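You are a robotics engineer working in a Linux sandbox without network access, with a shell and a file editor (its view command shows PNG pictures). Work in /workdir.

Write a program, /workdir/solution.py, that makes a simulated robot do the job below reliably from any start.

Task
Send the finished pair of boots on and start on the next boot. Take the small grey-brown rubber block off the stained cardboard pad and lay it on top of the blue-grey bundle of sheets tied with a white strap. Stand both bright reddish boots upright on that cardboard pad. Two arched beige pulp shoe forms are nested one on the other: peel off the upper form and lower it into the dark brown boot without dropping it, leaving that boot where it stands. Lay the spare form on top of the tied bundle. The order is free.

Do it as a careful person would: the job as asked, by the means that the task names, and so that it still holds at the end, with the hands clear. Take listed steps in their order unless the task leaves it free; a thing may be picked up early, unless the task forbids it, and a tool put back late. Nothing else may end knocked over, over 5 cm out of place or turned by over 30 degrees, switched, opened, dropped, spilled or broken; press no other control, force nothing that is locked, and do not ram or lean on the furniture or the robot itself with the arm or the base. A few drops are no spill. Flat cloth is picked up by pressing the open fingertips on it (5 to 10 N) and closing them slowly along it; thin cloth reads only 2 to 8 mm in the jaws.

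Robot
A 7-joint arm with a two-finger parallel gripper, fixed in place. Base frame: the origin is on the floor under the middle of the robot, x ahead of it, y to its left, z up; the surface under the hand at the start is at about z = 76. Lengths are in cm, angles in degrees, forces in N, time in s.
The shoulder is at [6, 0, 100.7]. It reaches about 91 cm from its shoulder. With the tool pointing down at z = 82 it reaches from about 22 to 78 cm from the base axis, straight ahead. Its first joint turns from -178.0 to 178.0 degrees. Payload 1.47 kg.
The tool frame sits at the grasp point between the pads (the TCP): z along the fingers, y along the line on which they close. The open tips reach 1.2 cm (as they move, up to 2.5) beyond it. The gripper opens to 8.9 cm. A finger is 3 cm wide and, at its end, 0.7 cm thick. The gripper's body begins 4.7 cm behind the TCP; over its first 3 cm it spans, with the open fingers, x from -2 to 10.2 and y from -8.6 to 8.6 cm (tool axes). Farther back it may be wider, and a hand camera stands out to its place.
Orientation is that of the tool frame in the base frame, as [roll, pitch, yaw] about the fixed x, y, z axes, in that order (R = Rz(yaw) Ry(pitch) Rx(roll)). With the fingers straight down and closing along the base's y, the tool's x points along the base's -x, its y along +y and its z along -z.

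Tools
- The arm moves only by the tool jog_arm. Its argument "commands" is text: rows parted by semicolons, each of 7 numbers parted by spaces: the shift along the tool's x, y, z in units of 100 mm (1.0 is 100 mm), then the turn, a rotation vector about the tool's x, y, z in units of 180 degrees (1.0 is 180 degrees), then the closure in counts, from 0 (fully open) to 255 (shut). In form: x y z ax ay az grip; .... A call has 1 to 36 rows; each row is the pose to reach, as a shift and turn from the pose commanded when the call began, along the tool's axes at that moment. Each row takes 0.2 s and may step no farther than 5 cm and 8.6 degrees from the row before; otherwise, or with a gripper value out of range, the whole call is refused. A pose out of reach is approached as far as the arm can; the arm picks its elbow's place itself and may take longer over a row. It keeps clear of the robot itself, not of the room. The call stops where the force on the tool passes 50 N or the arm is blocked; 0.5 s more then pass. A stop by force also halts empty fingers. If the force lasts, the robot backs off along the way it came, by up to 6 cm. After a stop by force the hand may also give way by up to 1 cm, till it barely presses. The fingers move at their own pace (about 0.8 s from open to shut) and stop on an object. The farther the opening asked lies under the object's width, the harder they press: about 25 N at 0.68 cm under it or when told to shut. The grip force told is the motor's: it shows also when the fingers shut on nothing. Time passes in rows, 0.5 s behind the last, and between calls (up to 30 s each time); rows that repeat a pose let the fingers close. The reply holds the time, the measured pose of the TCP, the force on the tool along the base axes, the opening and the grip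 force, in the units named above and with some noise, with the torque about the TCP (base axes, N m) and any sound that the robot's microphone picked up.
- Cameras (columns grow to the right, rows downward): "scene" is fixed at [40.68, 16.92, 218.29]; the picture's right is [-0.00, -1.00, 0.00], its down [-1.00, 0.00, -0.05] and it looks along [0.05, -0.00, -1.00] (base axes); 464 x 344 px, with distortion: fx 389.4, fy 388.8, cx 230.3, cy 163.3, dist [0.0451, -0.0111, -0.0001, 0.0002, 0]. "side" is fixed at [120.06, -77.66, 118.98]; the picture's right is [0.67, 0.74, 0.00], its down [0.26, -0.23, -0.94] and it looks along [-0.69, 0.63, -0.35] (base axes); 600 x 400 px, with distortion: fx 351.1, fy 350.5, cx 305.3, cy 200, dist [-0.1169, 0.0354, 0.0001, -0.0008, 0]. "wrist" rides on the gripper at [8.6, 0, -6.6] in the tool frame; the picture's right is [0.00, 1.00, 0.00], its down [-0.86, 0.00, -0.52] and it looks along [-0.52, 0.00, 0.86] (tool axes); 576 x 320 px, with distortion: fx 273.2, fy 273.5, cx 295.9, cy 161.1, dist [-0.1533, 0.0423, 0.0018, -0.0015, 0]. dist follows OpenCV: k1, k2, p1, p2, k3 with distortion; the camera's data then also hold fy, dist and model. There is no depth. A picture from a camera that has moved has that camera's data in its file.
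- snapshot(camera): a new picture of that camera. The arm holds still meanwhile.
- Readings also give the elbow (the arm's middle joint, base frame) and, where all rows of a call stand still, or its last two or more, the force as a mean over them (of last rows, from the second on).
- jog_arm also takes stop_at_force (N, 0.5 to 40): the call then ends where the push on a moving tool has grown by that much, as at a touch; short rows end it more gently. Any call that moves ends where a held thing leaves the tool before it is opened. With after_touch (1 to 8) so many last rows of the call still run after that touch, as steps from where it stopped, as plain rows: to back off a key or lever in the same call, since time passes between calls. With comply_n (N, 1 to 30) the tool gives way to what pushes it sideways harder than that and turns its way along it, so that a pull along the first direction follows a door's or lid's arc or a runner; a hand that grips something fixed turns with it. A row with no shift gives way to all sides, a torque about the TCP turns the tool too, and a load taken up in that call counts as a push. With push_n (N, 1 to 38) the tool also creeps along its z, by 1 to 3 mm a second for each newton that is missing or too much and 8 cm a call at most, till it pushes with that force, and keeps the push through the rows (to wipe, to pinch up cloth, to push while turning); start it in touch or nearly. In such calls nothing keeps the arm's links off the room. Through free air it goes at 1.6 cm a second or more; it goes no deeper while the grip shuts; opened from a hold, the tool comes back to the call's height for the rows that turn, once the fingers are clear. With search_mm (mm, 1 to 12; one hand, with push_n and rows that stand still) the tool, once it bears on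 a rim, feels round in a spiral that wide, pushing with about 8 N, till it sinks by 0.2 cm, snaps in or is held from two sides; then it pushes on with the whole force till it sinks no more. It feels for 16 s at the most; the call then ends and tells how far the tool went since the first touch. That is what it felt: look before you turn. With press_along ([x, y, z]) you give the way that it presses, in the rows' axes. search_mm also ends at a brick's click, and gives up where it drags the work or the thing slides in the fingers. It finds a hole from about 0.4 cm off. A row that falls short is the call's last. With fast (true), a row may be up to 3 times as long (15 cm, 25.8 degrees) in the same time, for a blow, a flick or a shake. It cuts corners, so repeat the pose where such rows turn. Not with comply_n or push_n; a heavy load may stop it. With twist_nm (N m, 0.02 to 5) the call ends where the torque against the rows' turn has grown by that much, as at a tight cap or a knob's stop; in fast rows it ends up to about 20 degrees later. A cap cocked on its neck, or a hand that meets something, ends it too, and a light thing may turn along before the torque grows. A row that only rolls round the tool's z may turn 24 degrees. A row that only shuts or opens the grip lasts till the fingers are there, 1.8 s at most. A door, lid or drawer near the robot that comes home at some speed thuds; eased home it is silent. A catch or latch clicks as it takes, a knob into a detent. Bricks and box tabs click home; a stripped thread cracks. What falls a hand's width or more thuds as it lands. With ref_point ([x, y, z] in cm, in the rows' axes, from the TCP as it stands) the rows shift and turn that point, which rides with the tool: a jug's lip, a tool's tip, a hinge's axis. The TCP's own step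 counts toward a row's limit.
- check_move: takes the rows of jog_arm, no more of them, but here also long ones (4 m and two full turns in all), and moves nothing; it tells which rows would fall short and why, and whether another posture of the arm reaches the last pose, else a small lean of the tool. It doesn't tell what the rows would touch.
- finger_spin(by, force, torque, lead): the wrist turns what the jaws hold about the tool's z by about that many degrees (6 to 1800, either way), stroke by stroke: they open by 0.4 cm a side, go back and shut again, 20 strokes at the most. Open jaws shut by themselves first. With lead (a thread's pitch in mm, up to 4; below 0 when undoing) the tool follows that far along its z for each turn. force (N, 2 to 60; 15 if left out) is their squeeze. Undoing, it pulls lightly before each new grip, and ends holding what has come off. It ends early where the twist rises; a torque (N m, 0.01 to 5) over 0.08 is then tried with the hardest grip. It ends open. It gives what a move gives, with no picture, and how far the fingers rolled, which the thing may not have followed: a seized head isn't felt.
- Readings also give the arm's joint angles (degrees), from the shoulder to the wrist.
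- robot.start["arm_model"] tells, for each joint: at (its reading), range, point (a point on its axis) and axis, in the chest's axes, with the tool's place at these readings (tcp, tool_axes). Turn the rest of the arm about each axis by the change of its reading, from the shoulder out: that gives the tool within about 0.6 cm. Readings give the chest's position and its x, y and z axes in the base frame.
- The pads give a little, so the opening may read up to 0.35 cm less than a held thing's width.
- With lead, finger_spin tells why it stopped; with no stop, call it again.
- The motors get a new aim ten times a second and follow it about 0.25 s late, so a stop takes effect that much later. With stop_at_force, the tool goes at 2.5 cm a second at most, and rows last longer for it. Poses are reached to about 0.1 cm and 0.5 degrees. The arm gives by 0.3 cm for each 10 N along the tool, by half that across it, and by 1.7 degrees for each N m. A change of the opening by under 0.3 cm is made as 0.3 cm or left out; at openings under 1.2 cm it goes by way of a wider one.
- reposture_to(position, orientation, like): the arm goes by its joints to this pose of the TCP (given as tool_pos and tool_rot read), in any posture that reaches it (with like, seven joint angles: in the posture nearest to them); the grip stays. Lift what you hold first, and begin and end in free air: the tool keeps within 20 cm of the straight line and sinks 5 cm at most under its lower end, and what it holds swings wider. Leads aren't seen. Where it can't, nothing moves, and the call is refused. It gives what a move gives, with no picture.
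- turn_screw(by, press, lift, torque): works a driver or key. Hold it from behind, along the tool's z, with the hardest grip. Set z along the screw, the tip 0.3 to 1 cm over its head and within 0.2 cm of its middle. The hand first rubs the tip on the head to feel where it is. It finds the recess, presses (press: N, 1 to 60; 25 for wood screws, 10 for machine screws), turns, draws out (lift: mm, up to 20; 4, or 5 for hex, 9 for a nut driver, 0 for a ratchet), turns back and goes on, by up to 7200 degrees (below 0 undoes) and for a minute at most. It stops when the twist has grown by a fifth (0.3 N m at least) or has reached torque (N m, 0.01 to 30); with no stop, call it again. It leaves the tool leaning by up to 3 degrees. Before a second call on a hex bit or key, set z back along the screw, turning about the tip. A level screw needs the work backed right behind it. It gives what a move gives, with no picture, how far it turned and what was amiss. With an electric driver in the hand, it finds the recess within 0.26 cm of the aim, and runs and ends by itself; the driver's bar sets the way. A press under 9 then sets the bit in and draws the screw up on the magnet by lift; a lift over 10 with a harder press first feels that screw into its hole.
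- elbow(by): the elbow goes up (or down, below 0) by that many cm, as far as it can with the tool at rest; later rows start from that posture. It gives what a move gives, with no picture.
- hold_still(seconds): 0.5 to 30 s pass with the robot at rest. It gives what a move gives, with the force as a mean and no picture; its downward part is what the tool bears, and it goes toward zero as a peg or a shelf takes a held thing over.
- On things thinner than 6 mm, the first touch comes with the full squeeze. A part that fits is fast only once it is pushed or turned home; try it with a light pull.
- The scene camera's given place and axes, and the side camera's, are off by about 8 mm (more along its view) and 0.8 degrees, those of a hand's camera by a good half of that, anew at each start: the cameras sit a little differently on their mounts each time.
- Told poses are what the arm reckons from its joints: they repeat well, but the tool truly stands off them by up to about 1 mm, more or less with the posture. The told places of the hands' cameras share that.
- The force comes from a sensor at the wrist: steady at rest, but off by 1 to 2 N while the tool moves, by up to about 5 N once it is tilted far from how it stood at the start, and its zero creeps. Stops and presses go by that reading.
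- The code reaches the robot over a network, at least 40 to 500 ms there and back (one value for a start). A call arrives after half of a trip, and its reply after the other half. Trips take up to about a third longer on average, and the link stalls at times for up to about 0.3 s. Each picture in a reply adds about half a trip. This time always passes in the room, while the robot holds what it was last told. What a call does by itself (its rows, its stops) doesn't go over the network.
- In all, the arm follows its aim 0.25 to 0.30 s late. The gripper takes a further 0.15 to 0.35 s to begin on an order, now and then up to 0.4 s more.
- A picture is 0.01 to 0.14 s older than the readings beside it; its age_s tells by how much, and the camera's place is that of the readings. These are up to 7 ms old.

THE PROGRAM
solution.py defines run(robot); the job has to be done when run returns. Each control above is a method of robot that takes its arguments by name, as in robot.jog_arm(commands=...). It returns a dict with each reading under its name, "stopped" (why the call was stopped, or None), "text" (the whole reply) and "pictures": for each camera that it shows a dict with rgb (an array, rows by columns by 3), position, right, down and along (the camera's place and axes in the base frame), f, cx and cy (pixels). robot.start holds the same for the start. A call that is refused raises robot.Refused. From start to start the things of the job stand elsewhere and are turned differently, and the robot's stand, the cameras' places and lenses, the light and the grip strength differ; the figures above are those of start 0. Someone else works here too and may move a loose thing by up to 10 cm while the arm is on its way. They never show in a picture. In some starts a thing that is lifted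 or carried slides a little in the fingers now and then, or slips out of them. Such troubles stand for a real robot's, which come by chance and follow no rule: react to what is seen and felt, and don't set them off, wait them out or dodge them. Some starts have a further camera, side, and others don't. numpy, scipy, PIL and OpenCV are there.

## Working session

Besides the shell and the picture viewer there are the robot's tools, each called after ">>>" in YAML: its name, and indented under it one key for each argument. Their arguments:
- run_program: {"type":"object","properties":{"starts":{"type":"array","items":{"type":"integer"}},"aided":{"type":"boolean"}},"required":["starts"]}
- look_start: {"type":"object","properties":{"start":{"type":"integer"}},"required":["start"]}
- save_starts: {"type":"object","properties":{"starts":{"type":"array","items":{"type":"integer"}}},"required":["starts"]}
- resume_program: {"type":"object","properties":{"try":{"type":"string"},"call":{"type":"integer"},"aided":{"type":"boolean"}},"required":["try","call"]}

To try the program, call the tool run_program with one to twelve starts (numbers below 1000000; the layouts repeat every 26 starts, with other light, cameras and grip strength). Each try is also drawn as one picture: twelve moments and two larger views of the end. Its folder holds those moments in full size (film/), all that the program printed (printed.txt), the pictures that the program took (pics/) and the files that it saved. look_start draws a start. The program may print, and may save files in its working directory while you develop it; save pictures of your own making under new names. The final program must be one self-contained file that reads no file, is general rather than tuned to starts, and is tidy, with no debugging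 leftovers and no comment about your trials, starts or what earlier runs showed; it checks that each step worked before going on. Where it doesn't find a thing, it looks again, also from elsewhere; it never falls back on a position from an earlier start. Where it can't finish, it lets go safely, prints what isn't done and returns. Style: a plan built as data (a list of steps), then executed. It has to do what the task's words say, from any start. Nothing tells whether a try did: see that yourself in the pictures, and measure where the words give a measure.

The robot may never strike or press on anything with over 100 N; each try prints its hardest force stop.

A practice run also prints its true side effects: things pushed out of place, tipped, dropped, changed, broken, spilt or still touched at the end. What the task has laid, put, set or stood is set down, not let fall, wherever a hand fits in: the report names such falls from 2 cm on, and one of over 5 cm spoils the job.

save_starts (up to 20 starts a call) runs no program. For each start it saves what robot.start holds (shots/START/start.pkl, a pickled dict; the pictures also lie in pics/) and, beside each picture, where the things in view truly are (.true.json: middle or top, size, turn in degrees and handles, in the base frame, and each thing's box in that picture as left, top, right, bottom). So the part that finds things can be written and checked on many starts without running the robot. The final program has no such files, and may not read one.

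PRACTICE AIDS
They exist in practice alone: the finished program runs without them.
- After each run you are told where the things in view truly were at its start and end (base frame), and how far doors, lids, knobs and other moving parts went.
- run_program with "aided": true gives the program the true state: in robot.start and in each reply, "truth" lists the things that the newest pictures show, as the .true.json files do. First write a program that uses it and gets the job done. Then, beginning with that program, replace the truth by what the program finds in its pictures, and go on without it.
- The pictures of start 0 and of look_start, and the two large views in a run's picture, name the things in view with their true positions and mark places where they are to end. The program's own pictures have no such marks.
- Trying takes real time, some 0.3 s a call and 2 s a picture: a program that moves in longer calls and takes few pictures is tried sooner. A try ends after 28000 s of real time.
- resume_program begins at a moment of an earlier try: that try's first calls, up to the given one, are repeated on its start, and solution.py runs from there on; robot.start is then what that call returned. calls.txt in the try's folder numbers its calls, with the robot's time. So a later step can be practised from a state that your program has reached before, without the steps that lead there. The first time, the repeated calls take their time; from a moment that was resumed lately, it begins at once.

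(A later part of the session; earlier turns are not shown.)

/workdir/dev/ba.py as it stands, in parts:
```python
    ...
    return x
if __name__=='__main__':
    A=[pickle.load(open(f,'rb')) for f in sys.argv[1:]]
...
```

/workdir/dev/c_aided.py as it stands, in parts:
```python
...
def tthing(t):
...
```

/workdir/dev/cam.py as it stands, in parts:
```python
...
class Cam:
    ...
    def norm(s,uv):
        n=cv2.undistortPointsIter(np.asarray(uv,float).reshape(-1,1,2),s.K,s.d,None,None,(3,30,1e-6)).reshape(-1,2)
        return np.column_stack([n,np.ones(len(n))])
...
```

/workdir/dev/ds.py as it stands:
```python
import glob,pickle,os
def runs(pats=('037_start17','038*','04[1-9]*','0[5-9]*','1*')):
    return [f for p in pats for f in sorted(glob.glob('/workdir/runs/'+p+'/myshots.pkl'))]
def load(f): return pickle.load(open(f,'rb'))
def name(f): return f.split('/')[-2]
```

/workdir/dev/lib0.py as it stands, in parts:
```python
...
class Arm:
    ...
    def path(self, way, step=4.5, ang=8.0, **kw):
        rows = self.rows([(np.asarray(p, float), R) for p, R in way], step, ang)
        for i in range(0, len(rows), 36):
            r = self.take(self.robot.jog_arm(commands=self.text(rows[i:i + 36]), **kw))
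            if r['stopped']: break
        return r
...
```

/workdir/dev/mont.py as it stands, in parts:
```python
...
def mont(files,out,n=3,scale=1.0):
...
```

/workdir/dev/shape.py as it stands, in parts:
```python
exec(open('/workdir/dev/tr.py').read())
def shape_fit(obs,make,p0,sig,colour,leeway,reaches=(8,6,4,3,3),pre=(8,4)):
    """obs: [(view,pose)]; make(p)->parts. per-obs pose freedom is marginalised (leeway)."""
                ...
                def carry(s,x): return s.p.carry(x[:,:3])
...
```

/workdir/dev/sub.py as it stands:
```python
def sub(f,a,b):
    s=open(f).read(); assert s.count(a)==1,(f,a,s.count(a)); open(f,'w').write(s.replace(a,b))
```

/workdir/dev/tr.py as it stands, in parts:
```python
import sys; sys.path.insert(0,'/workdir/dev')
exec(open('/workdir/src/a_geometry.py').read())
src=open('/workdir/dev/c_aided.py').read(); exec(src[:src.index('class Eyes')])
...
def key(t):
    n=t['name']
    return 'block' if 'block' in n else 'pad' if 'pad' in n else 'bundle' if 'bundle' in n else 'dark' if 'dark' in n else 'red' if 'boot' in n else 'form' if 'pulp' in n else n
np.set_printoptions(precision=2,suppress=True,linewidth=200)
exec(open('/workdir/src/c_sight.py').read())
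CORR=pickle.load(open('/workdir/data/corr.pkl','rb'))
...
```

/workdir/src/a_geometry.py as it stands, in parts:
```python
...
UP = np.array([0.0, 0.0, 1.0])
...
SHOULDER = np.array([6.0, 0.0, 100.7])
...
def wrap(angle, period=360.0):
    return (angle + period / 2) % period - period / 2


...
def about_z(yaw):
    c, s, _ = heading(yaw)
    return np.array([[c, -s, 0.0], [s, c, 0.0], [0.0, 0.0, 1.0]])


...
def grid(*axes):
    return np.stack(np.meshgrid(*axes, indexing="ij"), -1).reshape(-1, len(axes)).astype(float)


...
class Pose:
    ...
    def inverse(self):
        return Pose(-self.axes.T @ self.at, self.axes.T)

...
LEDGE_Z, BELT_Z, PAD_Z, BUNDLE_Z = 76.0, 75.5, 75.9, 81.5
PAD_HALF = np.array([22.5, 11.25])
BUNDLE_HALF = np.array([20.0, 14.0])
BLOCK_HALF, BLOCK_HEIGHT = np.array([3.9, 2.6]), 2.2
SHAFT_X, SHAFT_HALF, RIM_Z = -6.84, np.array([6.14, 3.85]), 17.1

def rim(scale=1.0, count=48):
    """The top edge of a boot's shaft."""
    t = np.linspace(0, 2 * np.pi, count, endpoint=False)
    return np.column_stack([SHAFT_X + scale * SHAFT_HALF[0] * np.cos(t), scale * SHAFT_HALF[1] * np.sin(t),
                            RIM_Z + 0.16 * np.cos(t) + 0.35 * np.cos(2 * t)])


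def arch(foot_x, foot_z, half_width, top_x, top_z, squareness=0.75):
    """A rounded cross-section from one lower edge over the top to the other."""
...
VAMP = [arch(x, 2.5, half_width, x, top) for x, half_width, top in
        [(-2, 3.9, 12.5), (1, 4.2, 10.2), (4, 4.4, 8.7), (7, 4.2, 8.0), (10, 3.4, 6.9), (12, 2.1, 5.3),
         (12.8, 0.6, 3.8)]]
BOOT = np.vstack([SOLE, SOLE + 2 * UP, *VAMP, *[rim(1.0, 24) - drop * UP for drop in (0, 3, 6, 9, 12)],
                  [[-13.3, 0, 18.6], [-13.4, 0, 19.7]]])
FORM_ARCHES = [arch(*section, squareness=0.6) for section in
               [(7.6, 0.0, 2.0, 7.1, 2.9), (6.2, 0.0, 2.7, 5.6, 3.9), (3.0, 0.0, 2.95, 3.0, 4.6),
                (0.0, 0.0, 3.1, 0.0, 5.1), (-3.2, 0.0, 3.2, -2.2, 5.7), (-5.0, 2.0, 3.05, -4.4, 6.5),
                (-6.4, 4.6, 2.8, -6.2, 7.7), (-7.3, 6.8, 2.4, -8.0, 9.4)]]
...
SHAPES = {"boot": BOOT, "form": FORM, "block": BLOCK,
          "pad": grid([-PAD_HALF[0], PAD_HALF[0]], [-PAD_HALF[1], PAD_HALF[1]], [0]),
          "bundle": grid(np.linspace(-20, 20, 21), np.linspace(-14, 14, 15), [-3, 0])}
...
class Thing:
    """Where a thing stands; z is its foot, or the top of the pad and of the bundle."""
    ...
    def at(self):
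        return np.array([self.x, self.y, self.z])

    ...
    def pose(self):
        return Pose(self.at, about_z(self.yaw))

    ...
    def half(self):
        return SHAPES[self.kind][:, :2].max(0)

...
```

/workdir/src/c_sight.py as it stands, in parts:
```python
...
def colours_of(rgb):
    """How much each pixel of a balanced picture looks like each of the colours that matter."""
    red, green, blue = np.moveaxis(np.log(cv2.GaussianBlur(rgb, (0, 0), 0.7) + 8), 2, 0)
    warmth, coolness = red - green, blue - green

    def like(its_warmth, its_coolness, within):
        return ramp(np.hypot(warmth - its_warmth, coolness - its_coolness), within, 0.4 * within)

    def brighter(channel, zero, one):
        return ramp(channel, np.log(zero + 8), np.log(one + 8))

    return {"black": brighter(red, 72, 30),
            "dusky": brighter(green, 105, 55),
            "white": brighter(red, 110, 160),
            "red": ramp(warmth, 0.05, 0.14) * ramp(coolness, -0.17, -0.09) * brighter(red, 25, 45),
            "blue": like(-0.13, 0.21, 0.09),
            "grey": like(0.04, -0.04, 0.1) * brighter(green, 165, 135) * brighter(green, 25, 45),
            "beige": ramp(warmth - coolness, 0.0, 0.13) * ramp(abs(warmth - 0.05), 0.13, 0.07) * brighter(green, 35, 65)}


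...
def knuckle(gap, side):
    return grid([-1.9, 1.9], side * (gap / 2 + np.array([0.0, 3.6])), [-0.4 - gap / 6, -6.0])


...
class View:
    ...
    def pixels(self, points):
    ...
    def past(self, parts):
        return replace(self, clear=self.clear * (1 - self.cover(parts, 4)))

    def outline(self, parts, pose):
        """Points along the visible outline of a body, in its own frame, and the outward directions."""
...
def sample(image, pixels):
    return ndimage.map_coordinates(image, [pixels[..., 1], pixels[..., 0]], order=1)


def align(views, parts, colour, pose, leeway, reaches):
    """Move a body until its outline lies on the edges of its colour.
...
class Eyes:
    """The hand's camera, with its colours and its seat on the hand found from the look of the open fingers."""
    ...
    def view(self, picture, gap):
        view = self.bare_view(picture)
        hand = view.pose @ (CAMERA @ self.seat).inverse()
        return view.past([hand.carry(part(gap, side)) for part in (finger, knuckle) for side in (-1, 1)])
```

View /workdir/dev/m.png

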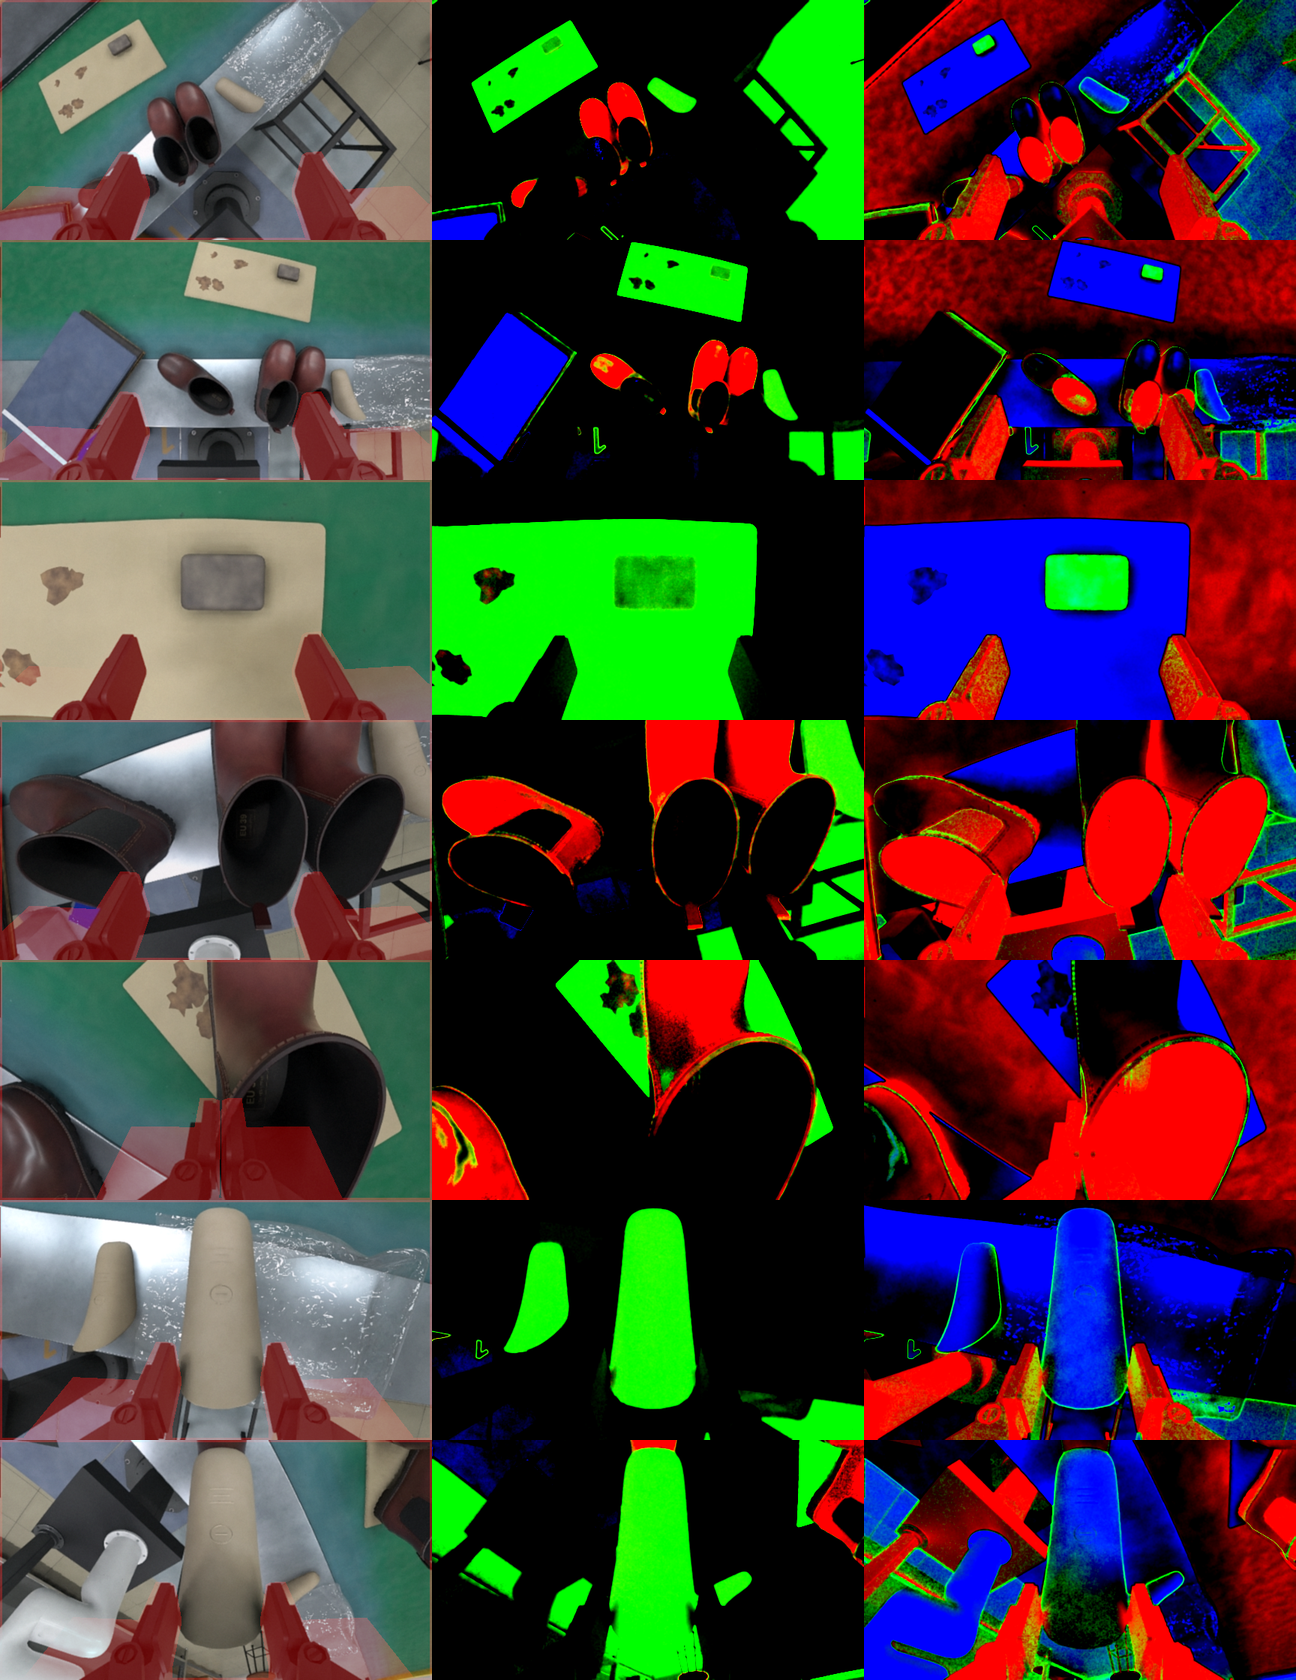

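```bash
cd /workdir && python - <<'E'
import sys; sys.path.insert(0,'/workdir/dev')
from sub import sub
sub('src/c_sight.py','''grid([-1.9, 1.9], side * (gap / 2 + np.array([0.0, 3.6])), [-0.4 - gap / 6, -6.0])''','''grid([-1.8, 1.8], side * (gap / 2 + np.array([0.0, 2.0])), np.array([-0.9, -3.0]) - gap / 8)''')
sub('src/c_sight.py','''brighter(red, 72, 30)''','''brighter(np.maximum(red, green), 70, 20)''')
E
cd dev; cat > shape2.py <<'E'
exec(open('/workdir/dev/shape.py').read())
def gather(kinds,tags,cond=lambda s,t:True,maxd=45):
    obs=[]
    for f in runs():
        S=load(f); E=Eyes([s['pic'] for s in S[:5]])
        for i,s in enumerate(S):
            if s['tag'] not in tags: continue
            s['i']=i; s['S']=S
            T=[t for t in s['truth'] if key(t) in kinds and t.get('tilt',0)<6 and cond(s,t)]
            if not T: continue
            v=E.view(s['pic'],s['gap']); v=replace(v,rgb=None)
            for t in T:
                th=tthing(t); c=th.pose.carry([SHAFT_X,0,RIM_Z]) if th.kind=='boot' else th.at
                u=v.pixels(c)
                if 60<u[0]<520 and 40<u[1]<270 and np.linalg.norm(c-v.pose.at)<maxd: obs.append((v,th.pose))
    print(len(obs),'obs'); return obs
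E
python - <<'E'
exec(open('/workdir/dev/shape2.py').read())
t=np.linspace(0,2*np.pi,48,endpoint=False)
def make(p): return [np.column_stack([p[0]+p[1]*np.cos(t),p[6]+p[2]*np.sin(t)+p[7]*np.sin(2*t)+p[8]*np.sin(3*t)+p[9]*np.cos(t),p[3]+p[4]*np.cos(t)+p[5]*np.cos(2*t)])]
L=np.array([.06,.06,.08,.1,.1,.4])
for kinds,tags,cond in ((('dark',),('dark boot','first boot','second boot','survey'),lambda s,t:s['i']<21),(('red',),('first boot','second boot','pad','survey'),lambda s,t:'left' in t['name']),(('red',),('first boot','second boot','pad','survey'),lambda s,t:'right' in t['name'])):
    obs=gather(kinds,tags,cond,52)
    print(shape_fit(obs,make,[-6.84,6.04,3.75,17.1,.16,.35,0,0,0,0],.2,'black',L,(6,6,4,3,3)))
E
```

```text
40 obs
6 2604 med|e| 1.00 rms 1.29 pose [ 0.01  0.02 -0.02 -0.02  0.   -0.06] [0.05 0.04 0.04 0.05 0.04 0.17]
6 2602 med|e| 0.50 rms 0.92 pose [ 0.02  0.02 -0.02 -0.03  0.   -0.07] [0.06 0.05 0.05 0.05 0.04 0.21]
4 2575 med|e| 0.25 rms 0.71 pose [ 0.01  0.01 -0.   -0.01  0.01 -0.04] [0.05 0.04 0.05 0.04 0.04 0.22]
3 2544 med|e| 0.25 rms 0.56 pose [ 0.01  0.   -0.   -0.    0.   -0.01] [0.05 0.04 0.05 0.03 0.04 0.21]
3 2541 med|e| 0.25 rms 0.52 pose [ 0. -0. -0. -0.  0.  0.] [0.05 0.04 0.05 0.03 0.04 0.2 ]
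[-6.77  6.    3.66 17.13  0.2   0.4   0.04  0.02  0.01  0.02]
77 obs
6 6406 med|e| 1.00 rms 1.21 pose [ 0.01 -0.01 -0.05  0.01 -0.01  0.01] [0.05 0.04 0.04 0.04 0.04 0.2 ]
6 6410 med|e| 0.25 rms 0.72 pose [ 0.01 -0.01 -0.06  0.01 -0.01  0.  ] [0.05 0.05 0.05 0.04 0.04 0.24]
4 6348 med|e| 0.25 rms 0.54 pose [ 0.01 -0.   -0.02  0.    0.   -0.  ] [0.06 0.05 0.04 0.04 0.04 0.24]
3 6333 med|e| 0.00 rms 0.45 pose [ 0. -0. -0. -0.  0.  0.] [0.05 0.05 0.04 0.04 0.04 0.23]
3 6340 med|e| 0.00 rms 0.44 pose [ 0.  0.  0. -0.  0. -0.] [0.05 0.04 0.04 0.04 0.04 0.23]
[-6.76  5.97  3.71 17.12  0.21  0.38  0.   -0.01  0.04  0.  ]
77 obs
6 6796 med|e| 1.00 rms 1.29 pose [ 0.01  0.   -0.04  0.01 -0.01 -0.09] [0.05 0.05 0.04 0.05 0.04 0.19]
6 6787 med|e| 0.25 rms 0.75 pose [ 0.02  0.   -0.05  0.01 -0.01 -0.11] [0.06 0.05 0.05 0.06 0.05 0.23]
4 6745 med|e| 0.25 rms 0.59 pose [ 0.01  0.   -0.02  0.   -0.   -0.03] [0.06 0.05 0.05 0.04 0.05 0.22]
3 6736 med|e| 0.25 rms 0.47 pose [ 0.  0. -0.  0.  0. -0.] [0.06 0.05 0.05 0.04 0.05 0.21]
3 6740 med|e| 0.00 rms 0.43 pose [ 0.   -0.    0.    0.    0.    0.01] [0.06 0.05 0.06 0.04 0.05 0.21]
[-6.77  5.99  3.72 17.12  0.22  0.4   0.04 -0.01  0.03 -0.  ]
```

```bash
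cd /workdir && python - <<'E'
import sys; sys.path.insert(0,'/workdir/dev')
from sub import sub
sub('src/a_geometry.py','-6.84, np.array([6.14, 3.85]), 17.1','-6.77, np.array([6.0, 3.69]), 17.12')
sub('src/a_geometry.py','RIM_Z + 0.16 * np.cos(t) + 0.35 * np.cos(2 * t)','RIM_Z + 0.21 * np.cos(t) + 0.4 * np.cos(2 * t)')
sub('src/a_geometry.py','rim(1.0, 24)','rim(1.04, 24)')
sub('src/a_geometry.py','"""The top edge of a boot\'s shaft."""','"""The edge of a boot\'s opening."""')
E
cd dev; python - <<'E'
exec(open('/workdir/dev/shape2.py').read())
L=np.array([.06,.06,.08,.2,.3,.4])
obs=gather(('block',),('block','spare form'),lambda s,t:True,40)
def make(p):
    a,b,r,h,c=p
    ring=lambda d,z:[(sx*(a-d-r+r*np.cos(t)),sy*(b-d-r+r*np.sin(t)),z) for sx in(-1,1) for sy in(-1,1) for t in (0,np.pi/2)]
    return [np.array(ring(0,h)+ring(0,2.2-h))]
print(shape_fit(obs,make,[3.9,2.6,.4,1.9,.3],.2,'grey',L,(6,6,4,3,3)))
def top(s,t):
    F=[g for g in s['truth'] if key(g)=='form']
    return t['centre'][2]<87 and not any(0<g['centre'][2]-t['centre'][2]<1 and abs(g['centre'][0]-t['centre'][0])<1 for g in F)
obs=gather(('form',),('upper form','spare form','second boot'),lambda s,t:top(s,t) and (s['tag']!='second boot' or t['centre'][2]>81.1),45)
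p0=np.array([(7.6, 0.0, 2.0, 7.1, 2.9), (6.2, 0.0, 2.7, 5.6, 3.9), (3.0, 0.0, 2.95, 3.0, 4.6),(0.0, 0.0, 3.1, 0.0, 5.1), (-3.2, 0.0, 3.2, -2.2, 5.7), (-5.0, 2.0, 3.05, -4.4, 6.5),(-6.4, 4.6, 2.8, -6.2, 7.7), (-7.3, 6.8, 2.4, -8.0, 9.4)])
sig=np.full(p0.shape,.3); sig[:4,1]=.01; sig[2:4,[0,3]]=.01
def make(p):
    A=[arch(*s,squareness=p[-1]) for s in p[:-1].reshape(-1,5)]
    return [np.vstack(A[i:i+2]) for i in range(len(A)-1)]
p=shape_fit(obs,make,np.r_[p0.ravel(),.6],np.r_[sig.ravel(),.1],'beige',L,(8,8,6,6,4,4,3,3))
print(p[:-1].reshape(-1,5),p[-1])
ims=[]
for v,pose in obs[:24:2]:
    im=cv2.resize(v.picture['rgb'],None,fx=2,fy=2); pts,_=v.outline(make(p),pose); U=v.pixels(pose.carry(pts))
    for u in U: cv2.circle(im,tuple((u*2+.5).astype(int)),1,(255,0,0),-1)
    ims.append(cv2.getRectSubPix(im,(380,380),tuple(map(float,U.max(0)+U.min(0)))))
mont(ims,'m.png',6,.6)
E
```

```text
59 obs
6 4741 med|e| 2.00 rms 1.65 pose [-0.   -0.01 -0.17  0.   -0.02  0.  ] [0.05 0.05 0.09 0.04 0.12 0.07]
6 4686 med|e| 1.25 rms 1.45 pose [-0.   -0.01 -0.21  0.01 -0.02  0.01] [0.07 0.06 0.11 0.04 0.14 0.08]
4 4480 med|e| 0.50 rms 0.89 pose [ 0.   -0.01 -0.02  0.    0.    0.01] [0.06 0.07 0.05 0.02 0.05 0.09]
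3 4490 med|e| 0.25 rms 0.53 pose [ 0.   -0.01  0.02  0.    0.01  0.  ] [0.06 0.07 0.05 0.02 0.03 0.08]
3 4499 med|e| 0.25 rms 0.48 pose [ 0.   -0.01  0.03  0.    0.01  0.  ] [0.06 0.07 0.05 0.02 0.03 0.07]
[3.81 2.52 0.45 1.63 0.3 ]
122 obs
8 16387 med|e| 1.25 rms 1.44 pose [ 0.03  0.03 -0.06 -0.01 -0.01 -0.03] [0.07 0.09 0.09 0.04 0.12 0.27]
8 16364 med|e| 0.75 rms 1.14 pose [ 0.04  0.04 -0.07 -0.02 -0.01 -0.05] [0.09 0.11 0.12 0.05 0.14 0.31]
6 16559 med|e| 0.50 rms 0.85 pose [ 0.03  0.03 -0.01 -0.02 -0.   -0.06] [0.09 0.1  0.09 0.05 0.12 0.19]
6 16692 med|e| 0.25 rms 0.66 pose [ 0.02  0.03  0.01 -0.02 -0.01 -0.07] [0.09 0.1  0.08 0.04 0.12 0.19]
4 16683 med|e| 0.25 rms 0.54 pose [ 0.01  0.03  0.01 -0.02 -0.01 -0.07] [0.08 0.09 0.07 0.04 0.12 0.19]
4 16651 med|e| 0.25 rms 0.55 pose [ 0.01  0.03  0.   -0.02 -0.   -0.07] [0.08 0.09 0.07 0.04 0.12 0.19]
3 16600 med|e| 0.25 rms 0.52 pose [ 0.01  0.03  0.   -0.02 -0.   -0.07] [0.08 0.09 0.06 0.04 0.12 0.18]
3 16567 med|e| 0.25 rms 0.54 pose [ 0.01  0.03  0.   -0.02  0.   -0.07] [0.08 0.09 0.06 0.04 0.12 0.17]
[[ 7.79  0.    2.2   7.44  2.39]
 [ 6.42  0.    2.79  6.21  3.81]
 [ 3.    0.    3.04  3.    4.32]
 [ 0.    0.    3.17  0.    4.94]
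 [-3.15 -0.06  3.38 -1.95  5.66]
 [-5.12  1.83  3.27 -4.31  6.47]
 [-6.49  4.67  2.95 -6.41  7.7 ]
 [-7.12  6.62  2.45 -8.06  9.48]] 0.9432288491844112
```

View /workdir/dev/m.png

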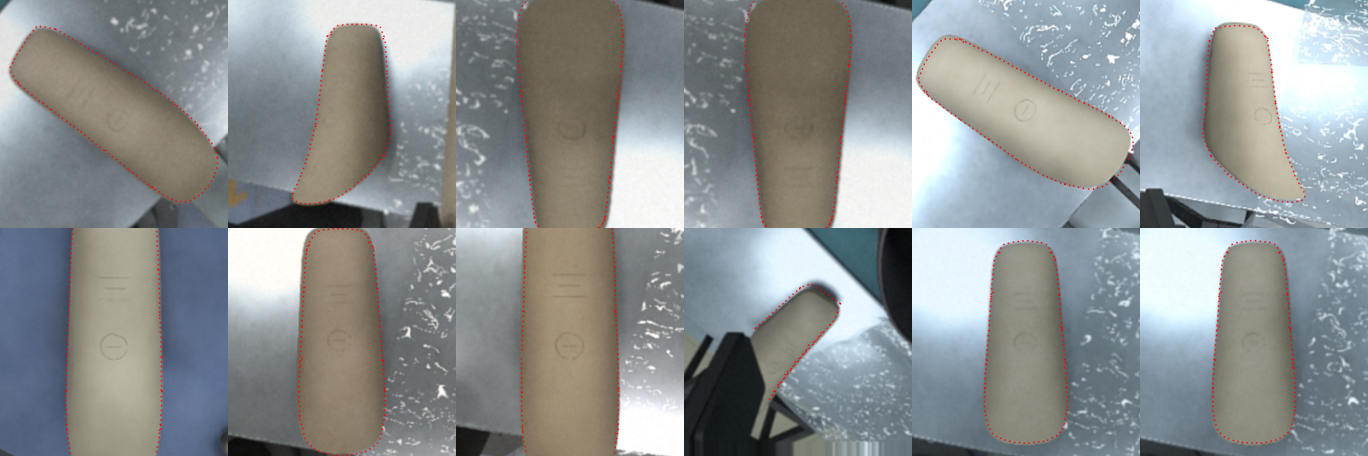

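```bash
cd /workdir && python - <<'E'
import sys; sys.path.insert(0,'/workdir/dev')
from sub import sub
s=open('src/a_geometry.py').read()
a=s.index('FORM_ARCHES ='); b=s.index('FORM = ')
s=s[:a]+'''FORM_ARCHES = [arch(*section, squareness=0.94) for section in
               [(7.79, 0.0, 2.2, 7.44, 2.39), (6.42, 0.0, 2.79, 6.21, 3.81), (3.0, 0.0, 3.04, 3.0, 4.32),
                (0.0, 0.0, 3.17, 0.0, 4.94), (-3.15, 0.0, 3.38, -1.95, 5.66), (-5.12, 1.83, 3.27, -4.31, 6.47),
                (-6.49, 4.67, 2.95, -6.41, 7.7), (-7.12, 6.62, 2.45, -8.06, 9.48)]]
'''+s[b:]
open('src/a_geometry.py','w').write(s)
E
cat > src/c_things.py <<'E'


# ---------------------------------------------------------------- finding the things

PAIR = ("first boot", "second boot")
NESTING = 0.4
UNSEEN = 0.4


@dataclass(frozen=True, eq=False)
class Look:
    """Convex parts whose outline is the edge of a colour, and marks: points that show a colour, or lack it."""
    colour: str
    parts: list
    marks: list
    spacing: float


def frame(half, z, count):
    """Points along the sides of a level rectangle."""
    square = grid(np.linspace(-1, 1, count), np.linspace(-1, 1, count), [1])
    return square[np.abs(square[:, :2]).max(1) == 1] * [*half, z]


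VAMP_TOP = np.vstack([VAMP[i][[6, 4, 8]] for i in (3, 2, 4, 5)])
FORM_TOP = np.vstack([FORM_ARCHES[i][[6, 4, 8]] for i in (3, 1, 2, 4, 5, 6)])
LOOKS = {
    "boot": Look("black", [rim()],
                 [(VAMP_TOP, "red", True), (rim(0.75, 12)[3:10], "black", True), (rim(0.75, 12), "red", False),
                  (rim(1.35, 12), "black", False)], 1.2),
    "form": Look("beige", [np.vstack(pair) for pair in zip(FORM_ARCHES, FORM_ARCHES[1:])],
                 [(FORM_TOP, "beige", True), (frame((10.5, 5.2), 3.5, 5), "beige", False)], 1.5),
    "block": Look("grey", [np.vstack([frame(half, z, 2) for half in ((3.81, 2.07), (3.36, 2.52)) for z in (0.57, 1.63)])],
                  [(grid([0, -2.8, 2.8], [0, -1.5, 1.5], [2.0]), "grey", True), (frame((5.4, 4.1), 1.0, 5), "grey", False)], 1.2),
    "pad": Look("beige", [SHAPES["pad"]],
                [(frame(PAD_HALF - 2, 0, 7), "beige", True), (frame(PAD_HALF + 2.5, 0, 7), "beige", False)], 2.5),
    "bundle": Look("blue", [frame(BUNDLE_HALF, 0, 2)],
                   [(grid([0, -17, -9, 7, 13], [0, -11.5, 11.5], [0]), "blue", True), (frame(BUNDLE_HALF + 2.5, 0, 7), "blue", False)], 2.5),
}


def shade(views, points, colour, shown=True):
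    """How well the points show a colour, or lack it, in the views that have them in sight."""
    total, weight = 0.01 * UNSEEN, 0.01
    for view in views:
        pixels = view.pixels(points)
        clear, strength = sample(view.clear, pixels), sample(view.colours[colour], pixels)
        total, weight = total + clear * (strength if shown else 1 - strength), weight + clear
    return total / weight


def likeness(views, kind, origins, yaws):
    """How well each place bears the marks of a kind of thing."""
    scores = np.ones(len(origins))
    for points, colour, shown in LOOKS[kind].marks:
        left = scores > 0.1
        turns = Rotation.from_euler("z", yaws[left], degrees=True).as_matrix()
        scores[left] *= shade(views, origins[left, None] + points @ turns.mT, colour, shown).mean(1)
    return scores


def best_matches(views, kind, origins, yaws, count):
    """Up to count things at the likeliest of these places, each fitted to its outline."""
    look, scores, fits = LOOKS[kind], likeness(views, kind, origins, yaws), []
    for _ in range(3 * count + 2):
        if scores.max(initial=0) < 0.1:
            break
        i = scores.argmax()
        scores[(np.linalg.norm(origins - origins[i], axis=1) < 4 * look.spacing) & (np.abs(wrap(yaws - yaws[i])) < 40)] = 0
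        pose, borne_out = align(views, look.parts, look.colour, Pose(origins[i], about_z(yaws[i])),
                                np.array([2, 2, 0.02, 0, 0, 12]), (14, 10, 6, 4, 3, 3))
        yaw = np.degrees(np.arctan2(pose.axes[1, 0], pose.axes[0, 0]))
        score = likeness(views, kind, pose.at[None], np.array([yaw]))[0]
        fits.append((borne_out, score, Thing(kind, *pose.at[:2], origins[i, 2], yaw)))
    found = []
    for borne_out, score, thing in sorted(fits, key=lambda fit: -fit[0] ** 2 * fit[1]):
        if all(np.linalg.norm(thing.at - other[2].at) > 1.6 * thing.half[1] for other in found):
            found.append((borne_out, score, thing))
    return found


def search(views, kind, count=1, bundle=None):
    """Look for things of a kind all over the workplace."""
    look = LOOKS[kind]
    spots = grid(np.arange(-50, 115, look.spacing), np.arange(-110, 110, look.spacing),
                 [BUNDLE_Z if kind == "bundle" else PAD_Z if kind in ("pad", "block") else LEDGE_Z])
    spots = spots[np.abs(np.linalg.norm((spots - SHOULDER)[:, :2], axis=1) - 62) < 47]
    if bundle:
        spots[(np.abs(bundle.pose.inverse().carry(spots)[:, :2]) < BUNDLE_HALF).all(1), 2] = BUNDLE_Z
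    (first_mark, *_), colour, _ = look.marks[0]
    spots = spots[shade(views, spots + first_mark * UP, colour) > (0.9 if kind == "pad" else 1.1) * UNSEEN]
    yaws = np.arange(0, 360, 12.0)
    origins = np.vstack([spots - about_z(yaw) @ (first_mark * [1, 1, 0]) for yaw in yaws])
    return best_matches(views, kind, origins, np.repeat(yaws, len(spots)), count)


def find_again(views, thing):
    """The thing as the views show it close to where it was, or None."""
    places = grid(np.arange(-3, 3.1, 0.5), np.arange(-3, 3.1, 0.5), [0], np.arange(-18, 19, 6)) + [*thing.at, thing.yaw]
    return best_matches(views, thing.kind, places[:, :3], places[:, 3], 0)


def bodies(things):
    """Convex parts that cover the things, a boot as its foot and its shaft."""
    halves = {"boot": [BOOT[BOOT[:, 2] < 11], BOOT[BOOT[:, 0] < 1.5]]}
    return [thing.pose.carry(part) for thing in things for part in halves.get(thing.kind, [SHAPES[thing.kind]])]
E
echo "exec(open('/workdir/src/c_things.py').read())" >> dev/tr.py
cat > dev/ev1.py <<'E'
exec(open('/workdir/dev/tr.py').read())
import time
def truth_of(SS):
    T=[]
    for s in SS:
        for t in s['truth']:
            th=tthing(t)
            if th and all(np.linalg.norm(th.at-o.at)>.2 or o.kind!=th.kind for _,o in T): T.append((key(t),th))
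    return T
def err(th,T):
    c=[o for _,o in T if o.kind==th.kind]
    if not c: return 99,0
    o=min(c,key=lambda o:np.linalg.norm((o.at-th.at)[:2]))
    return np.linalg.norm((o.at-th.at)[:2]),wrap(th.yaw-o.yaw,360 if th.kind in('boot','form') else 180)
if __name__=='__main__':
  for f in runs()[int(sys.argv[1])::2]:
    S=load(f); E=Eyes([s['pic'] for s in S[:5]])
    for SS in (S[:5],S[-5:]):
        t0=time.time()
        V=[E.view(s['pic'],s['gap']) for s in SS]; T=truth_of(SS); out=''
        B=search(V,'boot',3); V2=[v.past(bodies([b[2] for b in B[:3]])) for v in V]
        U=search(V2,'bundle')
        for n,F in ((3,B),(1,U),(1,search(V2,'pad')),(1,search(V2,'block',1,U[0][2])),(1,search(V2,'form',2,U[0][2]))):
            e=[err(x[2],T) for x in F[:n]]
            if len(F)<n: out+='| MISSING '; continue
            out+='| %.1f %3.0f q%.2f,%.2f '%(max(x[0] for x in e),max(abs(x[1]) for x in e),min(x[0] for x in F[:n]),min(x[1] for x in F[:n]))+('n%.2f,%.2f '%F[n][:2] if len(F)>n else ' '*11)
        print(name(f)[9:].ljust(6),out.replace('0.','.'),'%.0fs'%(time.time()-t0))
E
cd dev; (OMP_NUM_THREADS=1 python ev1.py 0 > /tmp/o0 2>&1 &) ; OMP_NUM_THREADS=1 python ev1.py 1 > /tmp/o1 2>&1; sleep 5; cat /tmp/o0 /tmp/o1
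```

```text
17     | .2   1 q.85,.63 n.35,.33 | 2.4   0 q.92,.78            | .2   0 q.97,1.00 n.34,.46 | .3   1 q.87,1.00            | .2   1 q.91,.96 n.49,.54  4s
17     | .6   2 q.72,.47 n.82,.02 | 3.3   0 q.66,.62            | .3   0 q.94,.77 n.33,.47 | .2   2 q.92,1.00            | .2   1 q.89,.77 n.54,.54  3s
2      | .4   1 q.88,.62 n.38,.26 | 2.6   0 q.86,.76            | .6   1 q.94,1.00 n.28,.46 | 1.0   1 q.88,.95            | .4   1 q.94,.93 n.44,.40  4s
2      | .4   1 q.82,.49 n.22,.24 | 2.6   0 q.82,.69            | .6   0 q.94,.60 n.34,.39 | .5   6 q.87,.96            | .8   2 q.73,.71 n.46,.46  3s
4      | .7   2 q.89,.54 n.28,.41 | 2.8   0 q.90,.80            | .6   0 q.82,.99            | .8   0 q.76,.91            | .6   0 q.90,.86 n.44,.55  3s
4      | .6   1 q.74,.58 n.83,.00 | 2.8   0 q.90,.67            | .6   0 q.83,.70 n.37,.45 | .5   0 q.87,.99            | .6   2 q.80,.79 n.56,.47  3s
6      | .4   1 q.83,.69 n.27,.23 | 2.9   0 q.94,.88            | .6   0 q.95,1.00            | .3   0 q.82,.97            | .1   0 q.89,.94 n.46,.52  4s
6      | 1.0   4 q.73,.46 n.25,.26 | 3.0   0 q.87,.78            | .5   0 q.91,.64 n.18,.42 | .5   0 q.85,.99            | .6   1 q.86,.85 n.63,.51  4s
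141    | .3   3 q.91,.64 n.29,.28 | 2.2   0 q.95,.86            | .4   0 q.98,.99            | .6   2 q.80,.98            | .3   1 q.94,.92 n.45,.53  4s
141    | .4   3 q.81,.53 n.89,.04 | 2.2   0 q.93,.74            | .4   0 q.94,.72 n.52,.41 | .3   2 q.90,1.00            | .3   1 q.90,.87 n.71,.50  3s
33     | .2   1 q.86,.64 n.28,.35 | 2.2   0 q.96,.78            | .2   0 q.97,.99 n.37,.50 | .2   0 q.91,1.00            | .1   0 q.92,.94 n.60,.54  4s
33     | .3   1 q.82,.44 n.32,.19 | 2.2   0 q.97,.65            | .2   0 q.92,.53 n.34,.47 | .1   1 q.94,1.00            | .1   1 q.93,.81 n.57,.53  4s
87     | .6   1 q.91,.60 n.38,.33 | 2.4   0 q.87,.85            | .5   0 q.92,.92 n.31,.48 | .4   0 q.78,.97            | .4   1 q.91,.90 n.67,.44  4s
87     | .7   4 q.76,.38 n.84,.04 | 2.4   0 q.84,.71            | .8   1 q.90,.63 n.30,.42 | .4   0 q.79,1.00            | .4   1 q.77,.91 n.66,.43  4s
26015  | .4   1 q.91,.69 n.26,.43 | 2.0   0 q.89,.85            | .5   0 q.92,.99 n.19,.42 | .5   3 q.71,.91            | .2   1 q.90,.91 n.33,.48  4s
26015  | .3   2 q.77,.46 n.78,.04 | 2.0   0 q.89,.68            | .4   0 q.87,.63 n.36,.39 | .5   0 q.92,1.00            | .4   0 q.90,.86 n.73,.42  4s
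52016  | .3   2 q.79,.53 n.30,.35 | 2.7   0 q.95,.81            | .3   0 q.97,1.00            | .0   1 q.90,1.00            | .1   0 q.93,.94 n.47,.54  4s
52016  | .8   5 q.68,.29 n.87,.04 | 2.7   0 q.92,.70            | .3   0 q.93,.65 n.23,.44 | .3   1 q.88,1.00            | .5   1 q.87,.87 n.51,.56  4s
78018  | .2   1 q.80,.58 n.26,.34 | 2.6   1 q.97,.79            | .2   0 q.98,.97            | .4   1 q.92,1.00            | .2   0 q.96,.94 n.44,.55  4s
78018  | .3   3 q.83,.53 n.89,.07 | 2.6   0 q.97,.67            | .2   0 q.97,.65 n.48,.42 | .3   1 q.94,1.00            | .3   1 q.90,.86 n.66,.53  3s
1      | .2   1 q.86,.55 n.32,.25 | 2.4   0 q.92,.83            | .2   0 q.98,1.00 n.30,.51 | .5   0 q.95,.99            | .4   1 q.96,.93 n.53,.56  4s
1      | .4   4 q.84,.55 n.92,.00 | 2.4   0 q.90,.74            | .2   1 q.96,.60 n.39,.50 | .2   3 q.95,1.00            | .2   1 q.75,.73 n.57,.57  4s
3      | .5   2 q.86,.57 n.20,.34 | 2.2   1 q.94,.79            | .6   0 q.82,.92            | .2   3 q.62,.94            | .4   2 q.75,.94 n.50,.47  4s
3      | .8   2 q.71,.51 n.24,.23 | 2.1   1 q.94,.73            | .5   0 q.79,.68 n.23,.46 | .2   0 q.79,.98            | .3   2 q.72,.96 n.47,.54  3s
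5      | .5   2 q.87,.42 n.31,.29 | 2.6   0 q.92,.85            | .5   0 q.83,.99 n.21,.44 | .4   1 q.71,.91            | .3   1 q.95,.84 n.40,.50  3s
5      | 1.3   7 q.70,.50 n.80,.05 | 2.6   0 q.93,.74            | .4   0 q.81,.59 n.38,.48 | .4   1 q.84,.99            | .5   1 q.82,.99 n.47,.52  3s
114    | .3   2 q.83,.61 n.48,.27 | 2.4   1 q.98,.80            | .1   0 q.98,1.00 n.35,.48 | .5   3 q.86,.99            | .2   0 q.92,.99 n.42,.47  3s
114    | .2   2 q.83,.70 n.91,.35 | 2.4   1 q.96,.63            | .1   0 q.93,.67 n.36,.49 | .2   1 q.91,1.00            | .4   1 q.91,.83 n.67,.48  3s
29     | .1   1 q.88,.66 n.26,.33 | 2.4   0 q.98,.76            | .1   0 q.97,.92            | .3   1 q.95,1.00            | .1   0 q.95,.93 n.51,.43  4s
29     | .2   1 q.81,.57 n.93,.02 | 2.4   0 q.98,.64            | .1   0 q.94,.68 n.22,.45 | .2   1 q.95,.99            | .3   1 q.81,.68 n.52,.54  3s
60     | .4   1 q.86,.48 n.33,.27 | 2.3   0 q.84,.83            | .3   0 q.89,1.00 n.23,.47 | .8   0 q.89,.96            | .4   1 q.96,.94 n.53,.55  4s
60     | .4   1 q.75,.52 n.29,.20 | 2.4   0 q.78,.75            | .3   1 q.89,.62 n.28,.48 | .6   0 q.91,.99            | .8   0 q.94,.79 n.53,.56  3s
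260019 | .2   2 q.88,.50 n.35,.08 | 2.5   0 q.98,.79            | .1   0 q.98,1.00 n.26,.43 | .6   0 q.93,.97            | .2   1 q.95,.91 n.32,.51  4s
260019 | .2   1 q.84,.49 n.89,.05 | 3.0   0 q.70,.69            | .1   1 q.95,.68 n.28,.39 | .3   0 q.95,1.00            | .5   0 q.93,.93 n.48,.46  3s
2612   | .1   1 q.88,.60 n.39,.33 | 2.5   0 q.96,.79            | .2   0 q.98,1.00            | .4   0 q.95,1.00            | .2   0 q.96,.93 n.48,.51  4s
2612   | .3   2 q.80,.49 n.91,.02 | 2.5   0 q.95,.69            | .3   1 q.96,.62 n.24,.47 | .2   0 q.93,.99            | .1   0 q.95,.89 n.57,.46  4s
5213   | .4   3 q.83,.50 n.26,.16 | 2.2   0 q.97,.76            | .4   0 q.97,1.00 n.21,.46 | .4   0 q.93,.99            | .2   0 q.95,.97 n.36,.47  4s
5213   | .7   3 q.80,.36 n.83,.05 | 3.4   0 q.73,.65            | .3   0 q.94,.74 n.32,.45 | .2   2 q.95,.99            | .1   1 q.90,.74 n.55,.51  3s
7814   | .2   1 q.84,.61 n.36,.48 | 2.6   0 q.97,.83            | .3   0 q.96,1.00 n.36,.47 | .2   1 q.87,.98            | .1   1 q.93,.94 n.39,.53  3s
7814   | .7   5 q.87,.49 n.80,.09 | 2.6   0 q.96,.71            | .2   0 q.93,.58 n.25,.43 | .2   0 q.86,1.00            | .3   2 q.85,.80 n.69,.38  3s
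```

```bash
cd /workdir/dev && python - <<'E'
import sys; sys.argv=['x']
__name__='m'
exec(open('/workdir/dev/ev1.py').read())
ims=[]
for f in [runs()[i] for i in (0,6,8,16)]:
    S=load(f); E=Eyes([s['pic'] for s in S[:5]]); V=[E.view(s['pic'],s['gap']) for s in S[:5]]
    b=search(V,'bundle')[0][2]; t=[o for _,o in truth_of(S[:5]) if o.kind=='bundle'][0]
    print(t.pose.inverse().carry(b.at),wrap(b.yaw-t.yaw))
    v=min(V,key=lambda v:np.linalg.norm(v.pixels(b.at)-[290,130]))
    G=grid(np.arange(-18,18,.1),np.arange(-28,28,.1),[0])[:,[1,0,2]]
    uv=v.pixels(t.pose.carry(G)).reshape(360,560,2)
    im=cv2.remap(v.picture['rgb'],uv[...,0],uv[...,1],cv2.INTER_LINEAR); cv2.rectangle(im,(80,40),(480,320),(255,0,0)); ims.append(im)
mont(ims,'m.png',4,.6)
E
```

```text
[2.4  0.08 0.  ] 179.89160131207666
[ 2.9 -0.5  0. ] 0.08796917028632834
[ 2.2  -0.24  0.  ] 0.4853129937925189
[ 2.6  -0.52  0.  ] -179.59573844863303
```

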